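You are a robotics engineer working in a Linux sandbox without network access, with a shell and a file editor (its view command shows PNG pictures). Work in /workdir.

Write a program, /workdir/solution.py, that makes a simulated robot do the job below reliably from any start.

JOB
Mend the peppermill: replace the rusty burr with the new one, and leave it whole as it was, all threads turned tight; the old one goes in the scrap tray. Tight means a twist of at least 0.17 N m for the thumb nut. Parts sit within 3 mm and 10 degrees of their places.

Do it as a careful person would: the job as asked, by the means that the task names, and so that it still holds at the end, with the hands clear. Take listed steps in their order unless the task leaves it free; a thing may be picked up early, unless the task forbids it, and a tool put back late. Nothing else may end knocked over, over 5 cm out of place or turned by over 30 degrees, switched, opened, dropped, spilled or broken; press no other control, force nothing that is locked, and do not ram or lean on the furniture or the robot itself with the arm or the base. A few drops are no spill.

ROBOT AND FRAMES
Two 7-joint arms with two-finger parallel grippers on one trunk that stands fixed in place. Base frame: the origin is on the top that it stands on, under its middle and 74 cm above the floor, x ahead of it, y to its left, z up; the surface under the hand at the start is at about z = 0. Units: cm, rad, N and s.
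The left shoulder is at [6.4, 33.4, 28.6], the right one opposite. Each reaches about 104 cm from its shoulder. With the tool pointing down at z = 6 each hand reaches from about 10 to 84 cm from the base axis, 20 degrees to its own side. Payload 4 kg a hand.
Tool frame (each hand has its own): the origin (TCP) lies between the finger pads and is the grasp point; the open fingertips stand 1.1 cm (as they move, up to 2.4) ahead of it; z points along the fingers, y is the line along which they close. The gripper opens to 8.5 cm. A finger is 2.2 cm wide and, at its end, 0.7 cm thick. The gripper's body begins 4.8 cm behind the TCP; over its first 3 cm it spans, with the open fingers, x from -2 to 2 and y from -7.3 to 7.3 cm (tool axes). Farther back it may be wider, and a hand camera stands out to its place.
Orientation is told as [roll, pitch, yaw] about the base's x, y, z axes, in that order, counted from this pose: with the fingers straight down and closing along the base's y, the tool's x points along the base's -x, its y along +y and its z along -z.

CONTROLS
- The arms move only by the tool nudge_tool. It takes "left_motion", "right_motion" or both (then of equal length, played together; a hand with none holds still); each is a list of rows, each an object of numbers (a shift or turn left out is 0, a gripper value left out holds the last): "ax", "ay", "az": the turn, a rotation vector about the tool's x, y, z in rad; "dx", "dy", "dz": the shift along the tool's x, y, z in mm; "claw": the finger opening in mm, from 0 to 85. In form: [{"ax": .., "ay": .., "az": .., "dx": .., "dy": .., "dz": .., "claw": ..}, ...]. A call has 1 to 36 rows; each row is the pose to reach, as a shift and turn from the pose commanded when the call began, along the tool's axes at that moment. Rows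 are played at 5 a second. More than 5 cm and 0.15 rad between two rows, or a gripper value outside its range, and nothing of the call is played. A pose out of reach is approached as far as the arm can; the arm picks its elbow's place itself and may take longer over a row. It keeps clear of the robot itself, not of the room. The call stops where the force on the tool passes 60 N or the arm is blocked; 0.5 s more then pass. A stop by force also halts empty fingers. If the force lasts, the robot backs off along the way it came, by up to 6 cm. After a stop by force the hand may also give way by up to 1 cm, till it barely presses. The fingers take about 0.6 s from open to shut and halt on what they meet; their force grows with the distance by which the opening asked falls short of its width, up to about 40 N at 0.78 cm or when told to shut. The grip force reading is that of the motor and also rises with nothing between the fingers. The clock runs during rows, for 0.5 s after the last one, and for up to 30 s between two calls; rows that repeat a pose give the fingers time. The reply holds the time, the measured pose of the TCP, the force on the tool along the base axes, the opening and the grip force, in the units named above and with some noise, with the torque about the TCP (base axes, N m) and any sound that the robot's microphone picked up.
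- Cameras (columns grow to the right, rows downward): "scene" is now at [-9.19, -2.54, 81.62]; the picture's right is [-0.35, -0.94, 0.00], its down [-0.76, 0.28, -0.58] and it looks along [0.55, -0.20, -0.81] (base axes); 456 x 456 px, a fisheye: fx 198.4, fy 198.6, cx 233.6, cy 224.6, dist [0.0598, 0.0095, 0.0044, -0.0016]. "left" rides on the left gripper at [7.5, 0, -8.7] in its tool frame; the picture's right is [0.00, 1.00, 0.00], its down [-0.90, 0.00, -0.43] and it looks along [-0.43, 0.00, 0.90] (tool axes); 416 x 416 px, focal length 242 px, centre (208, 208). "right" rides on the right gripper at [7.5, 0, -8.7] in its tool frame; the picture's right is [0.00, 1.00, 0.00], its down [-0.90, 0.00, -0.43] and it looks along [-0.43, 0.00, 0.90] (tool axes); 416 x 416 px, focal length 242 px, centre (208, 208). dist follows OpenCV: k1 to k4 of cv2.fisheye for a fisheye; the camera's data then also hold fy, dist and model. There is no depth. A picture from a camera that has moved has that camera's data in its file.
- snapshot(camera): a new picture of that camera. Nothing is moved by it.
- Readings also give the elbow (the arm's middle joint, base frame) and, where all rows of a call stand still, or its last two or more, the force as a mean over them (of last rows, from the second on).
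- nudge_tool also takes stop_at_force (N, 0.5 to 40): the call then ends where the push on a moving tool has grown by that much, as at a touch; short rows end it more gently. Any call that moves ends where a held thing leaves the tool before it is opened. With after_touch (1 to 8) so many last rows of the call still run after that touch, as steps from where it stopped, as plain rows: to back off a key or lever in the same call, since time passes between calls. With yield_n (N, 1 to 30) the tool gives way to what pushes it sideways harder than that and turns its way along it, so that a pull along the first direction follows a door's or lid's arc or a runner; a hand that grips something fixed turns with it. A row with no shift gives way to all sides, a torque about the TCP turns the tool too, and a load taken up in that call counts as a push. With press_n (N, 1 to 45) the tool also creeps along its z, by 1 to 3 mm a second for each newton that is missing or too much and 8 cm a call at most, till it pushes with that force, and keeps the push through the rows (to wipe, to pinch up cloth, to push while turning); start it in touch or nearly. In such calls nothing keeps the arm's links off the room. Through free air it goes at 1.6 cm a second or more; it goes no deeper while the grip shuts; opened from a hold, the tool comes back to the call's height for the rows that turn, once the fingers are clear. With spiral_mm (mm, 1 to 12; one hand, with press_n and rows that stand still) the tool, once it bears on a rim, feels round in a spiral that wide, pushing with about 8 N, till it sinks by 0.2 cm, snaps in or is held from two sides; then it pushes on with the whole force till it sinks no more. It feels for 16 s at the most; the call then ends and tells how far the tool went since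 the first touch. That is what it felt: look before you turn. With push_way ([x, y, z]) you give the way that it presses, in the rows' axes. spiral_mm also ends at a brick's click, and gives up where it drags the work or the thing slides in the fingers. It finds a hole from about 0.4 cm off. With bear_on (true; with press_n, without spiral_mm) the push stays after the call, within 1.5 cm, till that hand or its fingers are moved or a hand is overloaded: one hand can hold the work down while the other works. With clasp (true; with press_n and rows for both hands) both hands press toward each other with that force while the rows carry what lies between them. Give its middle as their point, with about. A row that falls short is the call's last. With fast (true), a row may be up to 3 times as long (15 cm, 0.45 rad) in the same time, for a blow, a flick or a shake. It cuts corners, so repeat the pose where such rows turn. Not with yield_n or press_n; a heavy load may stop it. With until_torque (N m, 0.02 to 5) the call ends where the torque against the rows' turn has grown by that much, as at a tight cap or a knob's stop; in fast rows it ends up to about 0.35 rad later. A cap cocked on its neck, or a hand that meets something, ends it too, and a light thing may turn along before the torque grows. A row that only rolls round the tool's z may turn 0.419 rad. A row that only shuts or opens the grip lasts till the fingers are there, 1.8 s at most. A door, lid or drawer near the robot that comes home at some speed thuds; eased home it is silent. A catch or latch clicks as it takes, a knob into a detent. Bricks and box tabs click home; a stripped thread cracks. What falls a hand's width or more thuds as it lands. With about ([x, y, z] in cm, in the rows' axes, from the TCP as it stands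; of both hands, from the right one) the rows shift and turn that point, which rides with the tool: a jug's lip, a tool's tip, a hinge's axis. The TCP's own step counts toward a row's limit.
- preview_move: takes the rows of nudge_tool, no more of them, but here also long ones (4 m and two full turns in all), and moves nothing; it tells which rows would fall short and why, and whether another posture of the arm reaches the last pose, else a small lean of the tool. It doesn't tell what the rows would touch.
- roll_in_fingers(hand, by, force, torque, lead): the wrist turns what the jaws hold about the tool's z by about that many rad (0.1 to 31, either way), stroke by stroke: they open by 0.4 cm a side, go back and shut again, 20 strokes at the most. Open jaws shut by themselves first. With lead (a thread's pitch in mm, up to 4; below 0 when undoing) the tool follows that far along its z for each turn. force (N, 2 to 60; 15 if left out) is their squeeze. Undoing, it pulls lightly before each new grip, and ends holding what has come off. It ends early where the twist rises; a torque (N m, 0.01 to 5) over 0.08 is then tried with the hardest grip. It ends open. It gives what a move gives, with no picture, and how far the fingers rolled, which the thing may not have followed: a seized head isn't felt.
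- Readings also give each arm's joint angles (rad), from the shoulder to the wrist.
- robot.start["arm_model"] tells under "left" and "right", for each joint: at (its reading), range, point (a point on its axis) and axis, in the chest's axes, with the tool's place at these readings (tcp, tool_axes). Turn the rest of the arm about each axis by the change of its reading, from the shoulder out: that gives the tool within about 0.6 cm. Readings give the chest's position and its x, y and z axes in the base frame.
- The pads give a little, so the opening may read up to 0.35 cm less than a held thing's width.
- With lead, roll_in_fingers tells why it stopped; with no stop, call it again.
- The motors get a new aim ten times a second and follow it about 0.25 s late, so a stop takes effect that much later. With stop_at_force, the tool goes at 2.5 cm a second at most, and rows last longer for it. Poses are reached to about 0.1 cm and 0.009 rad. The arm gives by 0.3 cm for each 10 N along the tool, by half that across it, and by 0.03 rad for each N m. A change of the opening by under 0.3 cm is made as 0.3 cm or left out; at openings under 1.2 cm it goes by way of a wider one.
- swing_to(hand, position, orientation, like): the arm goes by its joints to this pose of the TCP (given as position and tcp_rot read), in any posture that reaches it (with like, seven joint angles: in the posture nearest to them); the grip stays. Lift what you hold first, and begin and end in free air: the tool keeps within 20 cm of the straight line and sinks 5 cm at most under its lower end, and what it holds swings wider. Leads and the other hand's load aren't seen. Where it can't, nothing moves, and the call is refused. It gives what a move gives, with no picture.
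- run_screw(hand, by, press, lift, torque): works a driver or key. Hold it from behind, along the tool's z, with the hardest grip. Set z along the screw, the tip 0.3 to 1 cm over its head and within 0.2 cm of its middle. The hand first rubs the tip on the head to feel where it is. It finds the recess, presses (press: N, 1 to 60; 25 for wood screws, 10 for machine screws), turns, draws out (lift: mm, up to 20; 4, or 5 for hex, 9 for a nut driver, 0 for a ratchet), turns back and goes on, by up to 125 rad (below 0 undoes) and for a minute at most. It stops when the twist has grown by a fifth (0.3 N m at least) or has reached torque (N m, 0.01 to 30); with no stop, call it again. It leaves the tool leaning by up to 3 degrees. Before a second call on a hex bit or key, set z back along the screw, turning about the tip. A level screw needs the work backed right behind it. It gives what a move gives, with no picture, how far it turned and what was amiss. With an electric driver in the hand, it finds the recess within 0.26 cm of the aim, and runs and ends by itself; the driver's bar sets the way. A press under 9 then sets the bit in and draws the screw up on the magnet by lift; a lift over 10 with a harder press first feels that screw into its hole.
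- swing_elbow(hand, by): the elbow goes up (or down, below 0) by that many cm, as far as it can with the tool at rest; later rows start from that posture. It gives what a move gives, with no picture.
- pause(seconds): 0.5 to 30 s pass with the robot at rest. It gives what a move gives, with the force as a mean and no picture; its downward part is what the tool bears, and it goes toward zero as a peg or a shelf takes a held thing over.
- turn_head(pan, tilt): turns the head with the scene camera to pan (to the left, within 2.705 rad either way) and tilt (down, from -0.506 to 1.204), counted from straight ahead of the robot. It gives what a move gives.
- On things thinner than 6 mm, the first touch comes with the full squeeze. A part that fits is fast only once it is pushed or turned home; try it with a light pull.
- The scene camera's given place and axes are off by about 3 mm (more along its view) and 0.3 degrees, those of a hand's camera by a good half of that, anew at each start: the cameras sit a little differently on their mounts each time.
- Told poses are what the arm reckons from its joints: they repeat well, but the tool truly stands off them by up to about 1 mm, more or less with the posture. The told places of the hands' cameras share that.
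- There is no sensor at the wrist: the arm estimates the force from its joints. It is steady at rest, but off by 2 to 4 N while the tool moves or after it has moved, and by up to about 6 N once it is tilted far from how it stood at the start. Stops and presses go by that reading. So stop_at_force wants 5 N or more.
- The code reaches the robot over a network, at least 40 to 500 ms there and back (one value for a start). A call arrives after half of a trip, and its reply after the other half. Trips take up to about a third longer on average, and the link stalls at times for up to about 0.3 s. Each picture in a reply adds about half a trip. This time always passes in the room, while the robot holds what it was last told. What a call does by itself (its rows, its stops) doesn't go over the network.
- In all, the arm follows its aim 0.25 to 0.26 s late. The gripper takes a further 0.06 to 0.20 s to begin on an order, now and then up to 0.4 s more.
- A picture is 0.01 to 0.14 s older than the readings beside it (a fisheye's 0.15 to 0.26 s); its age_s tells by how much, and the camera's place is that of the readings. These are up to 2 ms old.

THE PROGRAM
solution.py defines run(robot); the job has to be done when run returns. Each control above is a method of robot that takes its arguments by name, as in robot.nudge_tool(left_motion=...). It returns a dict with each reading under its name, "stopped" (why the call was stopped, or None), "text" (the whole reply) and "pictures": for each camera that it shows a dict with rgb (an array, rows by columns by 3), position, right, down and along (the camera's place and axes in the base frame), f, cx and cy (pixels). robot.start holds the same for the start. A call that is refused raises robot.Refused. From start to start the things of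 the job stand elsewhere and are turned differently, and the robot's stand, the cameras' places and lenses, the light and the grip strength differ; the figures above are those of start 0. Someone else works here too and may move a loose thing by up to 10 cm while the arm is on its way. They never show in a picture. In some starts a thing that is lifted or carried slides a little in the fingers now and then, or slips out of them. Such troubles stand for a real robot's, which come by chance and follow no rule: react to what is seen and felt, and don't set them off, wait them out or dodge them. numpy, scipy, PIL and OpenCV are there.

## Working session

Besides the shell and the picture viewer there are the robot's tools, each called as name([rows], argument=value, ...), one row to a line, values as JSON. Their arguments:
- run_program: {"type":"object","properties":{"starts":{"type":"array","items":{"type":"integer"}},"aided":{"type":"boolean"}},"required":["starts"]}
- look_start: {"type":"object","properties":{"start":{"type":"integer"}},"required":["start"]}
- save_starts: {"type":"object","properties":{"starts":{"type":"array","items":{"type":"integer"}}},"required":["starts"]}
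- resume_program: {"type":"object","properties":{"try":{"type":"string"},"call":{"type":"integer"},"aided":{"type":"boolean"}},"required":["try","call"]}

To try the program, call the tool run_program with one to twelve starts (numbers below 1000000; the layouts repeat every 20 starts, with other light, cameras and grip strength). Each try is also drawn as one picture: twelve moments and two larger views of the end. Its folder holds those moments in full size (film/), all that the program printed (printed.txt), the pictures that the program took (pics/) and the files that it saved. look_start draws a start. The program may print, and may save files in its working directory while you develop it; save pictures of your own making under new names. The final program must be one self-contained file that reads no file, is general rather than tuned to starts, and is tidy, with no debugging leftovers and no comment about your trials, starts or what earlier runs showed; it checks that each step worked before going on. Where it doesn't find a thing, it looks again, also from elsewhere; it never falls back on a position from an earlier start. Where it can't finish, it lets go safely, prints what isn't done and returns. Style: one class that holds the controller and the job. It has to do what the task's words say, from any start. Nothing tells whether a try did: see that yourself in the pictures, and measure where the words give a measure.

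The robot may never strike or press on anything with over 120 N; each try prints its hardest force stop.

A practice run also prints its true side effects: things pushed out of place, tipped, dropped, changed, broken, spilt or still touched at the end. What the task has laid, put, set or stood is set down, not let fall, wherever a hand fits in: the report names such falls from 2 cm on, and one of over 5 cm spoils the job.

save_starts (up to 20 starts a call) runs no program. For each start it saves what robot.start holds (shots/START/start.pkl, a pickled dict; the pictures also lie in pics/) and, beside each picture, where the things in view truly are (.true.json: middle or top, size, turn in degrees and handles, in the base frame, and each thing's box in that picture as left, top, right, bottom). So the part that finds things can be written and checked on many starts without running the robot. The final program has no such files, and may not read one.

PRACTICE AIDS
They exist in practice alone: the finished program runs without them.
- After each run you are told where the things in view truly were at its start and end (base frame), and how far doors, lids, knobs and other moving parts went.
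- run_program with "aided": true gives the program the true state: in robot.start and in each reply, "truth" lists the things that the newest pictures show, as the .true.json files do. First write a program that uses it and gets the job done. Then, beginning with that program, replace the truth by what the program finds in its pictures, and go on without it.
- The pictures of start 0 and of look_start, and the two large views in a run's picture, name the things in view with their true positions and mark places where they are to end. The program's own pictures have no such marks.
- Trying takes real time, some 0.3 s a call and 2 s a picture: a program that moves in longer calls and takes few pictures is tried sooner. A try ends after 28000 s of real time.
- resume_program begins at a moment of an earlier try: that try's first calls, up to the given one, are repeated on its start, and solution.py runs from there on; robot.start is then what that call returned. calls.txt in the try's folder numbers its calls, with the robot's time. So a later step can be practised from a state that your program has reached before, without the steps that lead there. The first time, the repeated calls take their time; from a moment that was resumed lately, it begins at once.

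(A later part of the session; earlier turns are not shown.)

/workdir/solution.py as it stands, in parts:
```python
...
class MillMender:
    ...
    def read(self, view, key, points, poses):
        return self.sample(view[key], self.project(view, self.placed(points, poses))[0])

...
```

View /workdir/m.png

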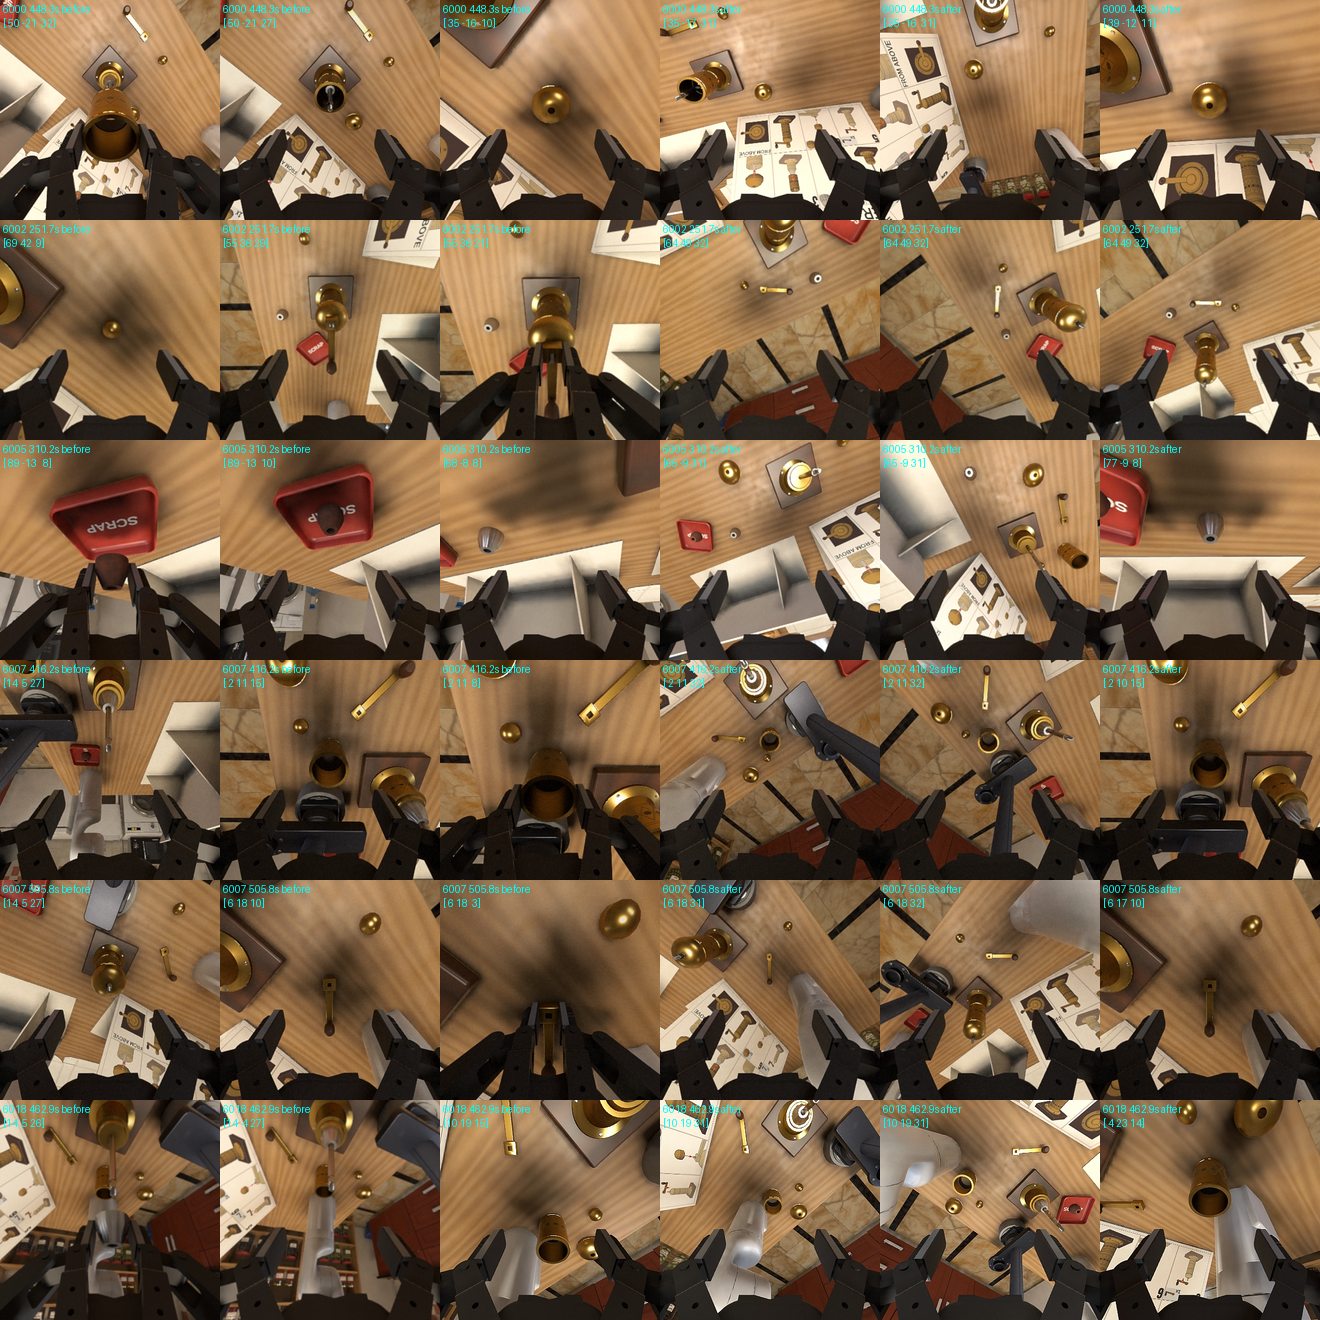

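```bash
cd /workdir && cmp solution.py final_v6.py && echo identical && python3 -c "import ast;ast.parse(open('solution.py').read());print('parses')" && wc -l solution.py && grep -nE "open\(|pickle|truth|imwrite|np\.load|np\.save" solution.py; grep -nE "^(class|def|import|from) " solution.py
```

```text
identical
parses
1399 solution.py
2:import contextlib
3:import itertools
4:import math
5:from collections import namedtuple
7:import cv2
8:import numpy as np
9:from scipy import ndimage
10:from scipy.spatial.transform import Rotation
55:def lathe(*profile, x=0.0):
61:def block(back, front, half, *heights):
65:def tipped(lumps, waist, lean, spin=0.0):
126:class MillMender:
1398:def run(robot):
```

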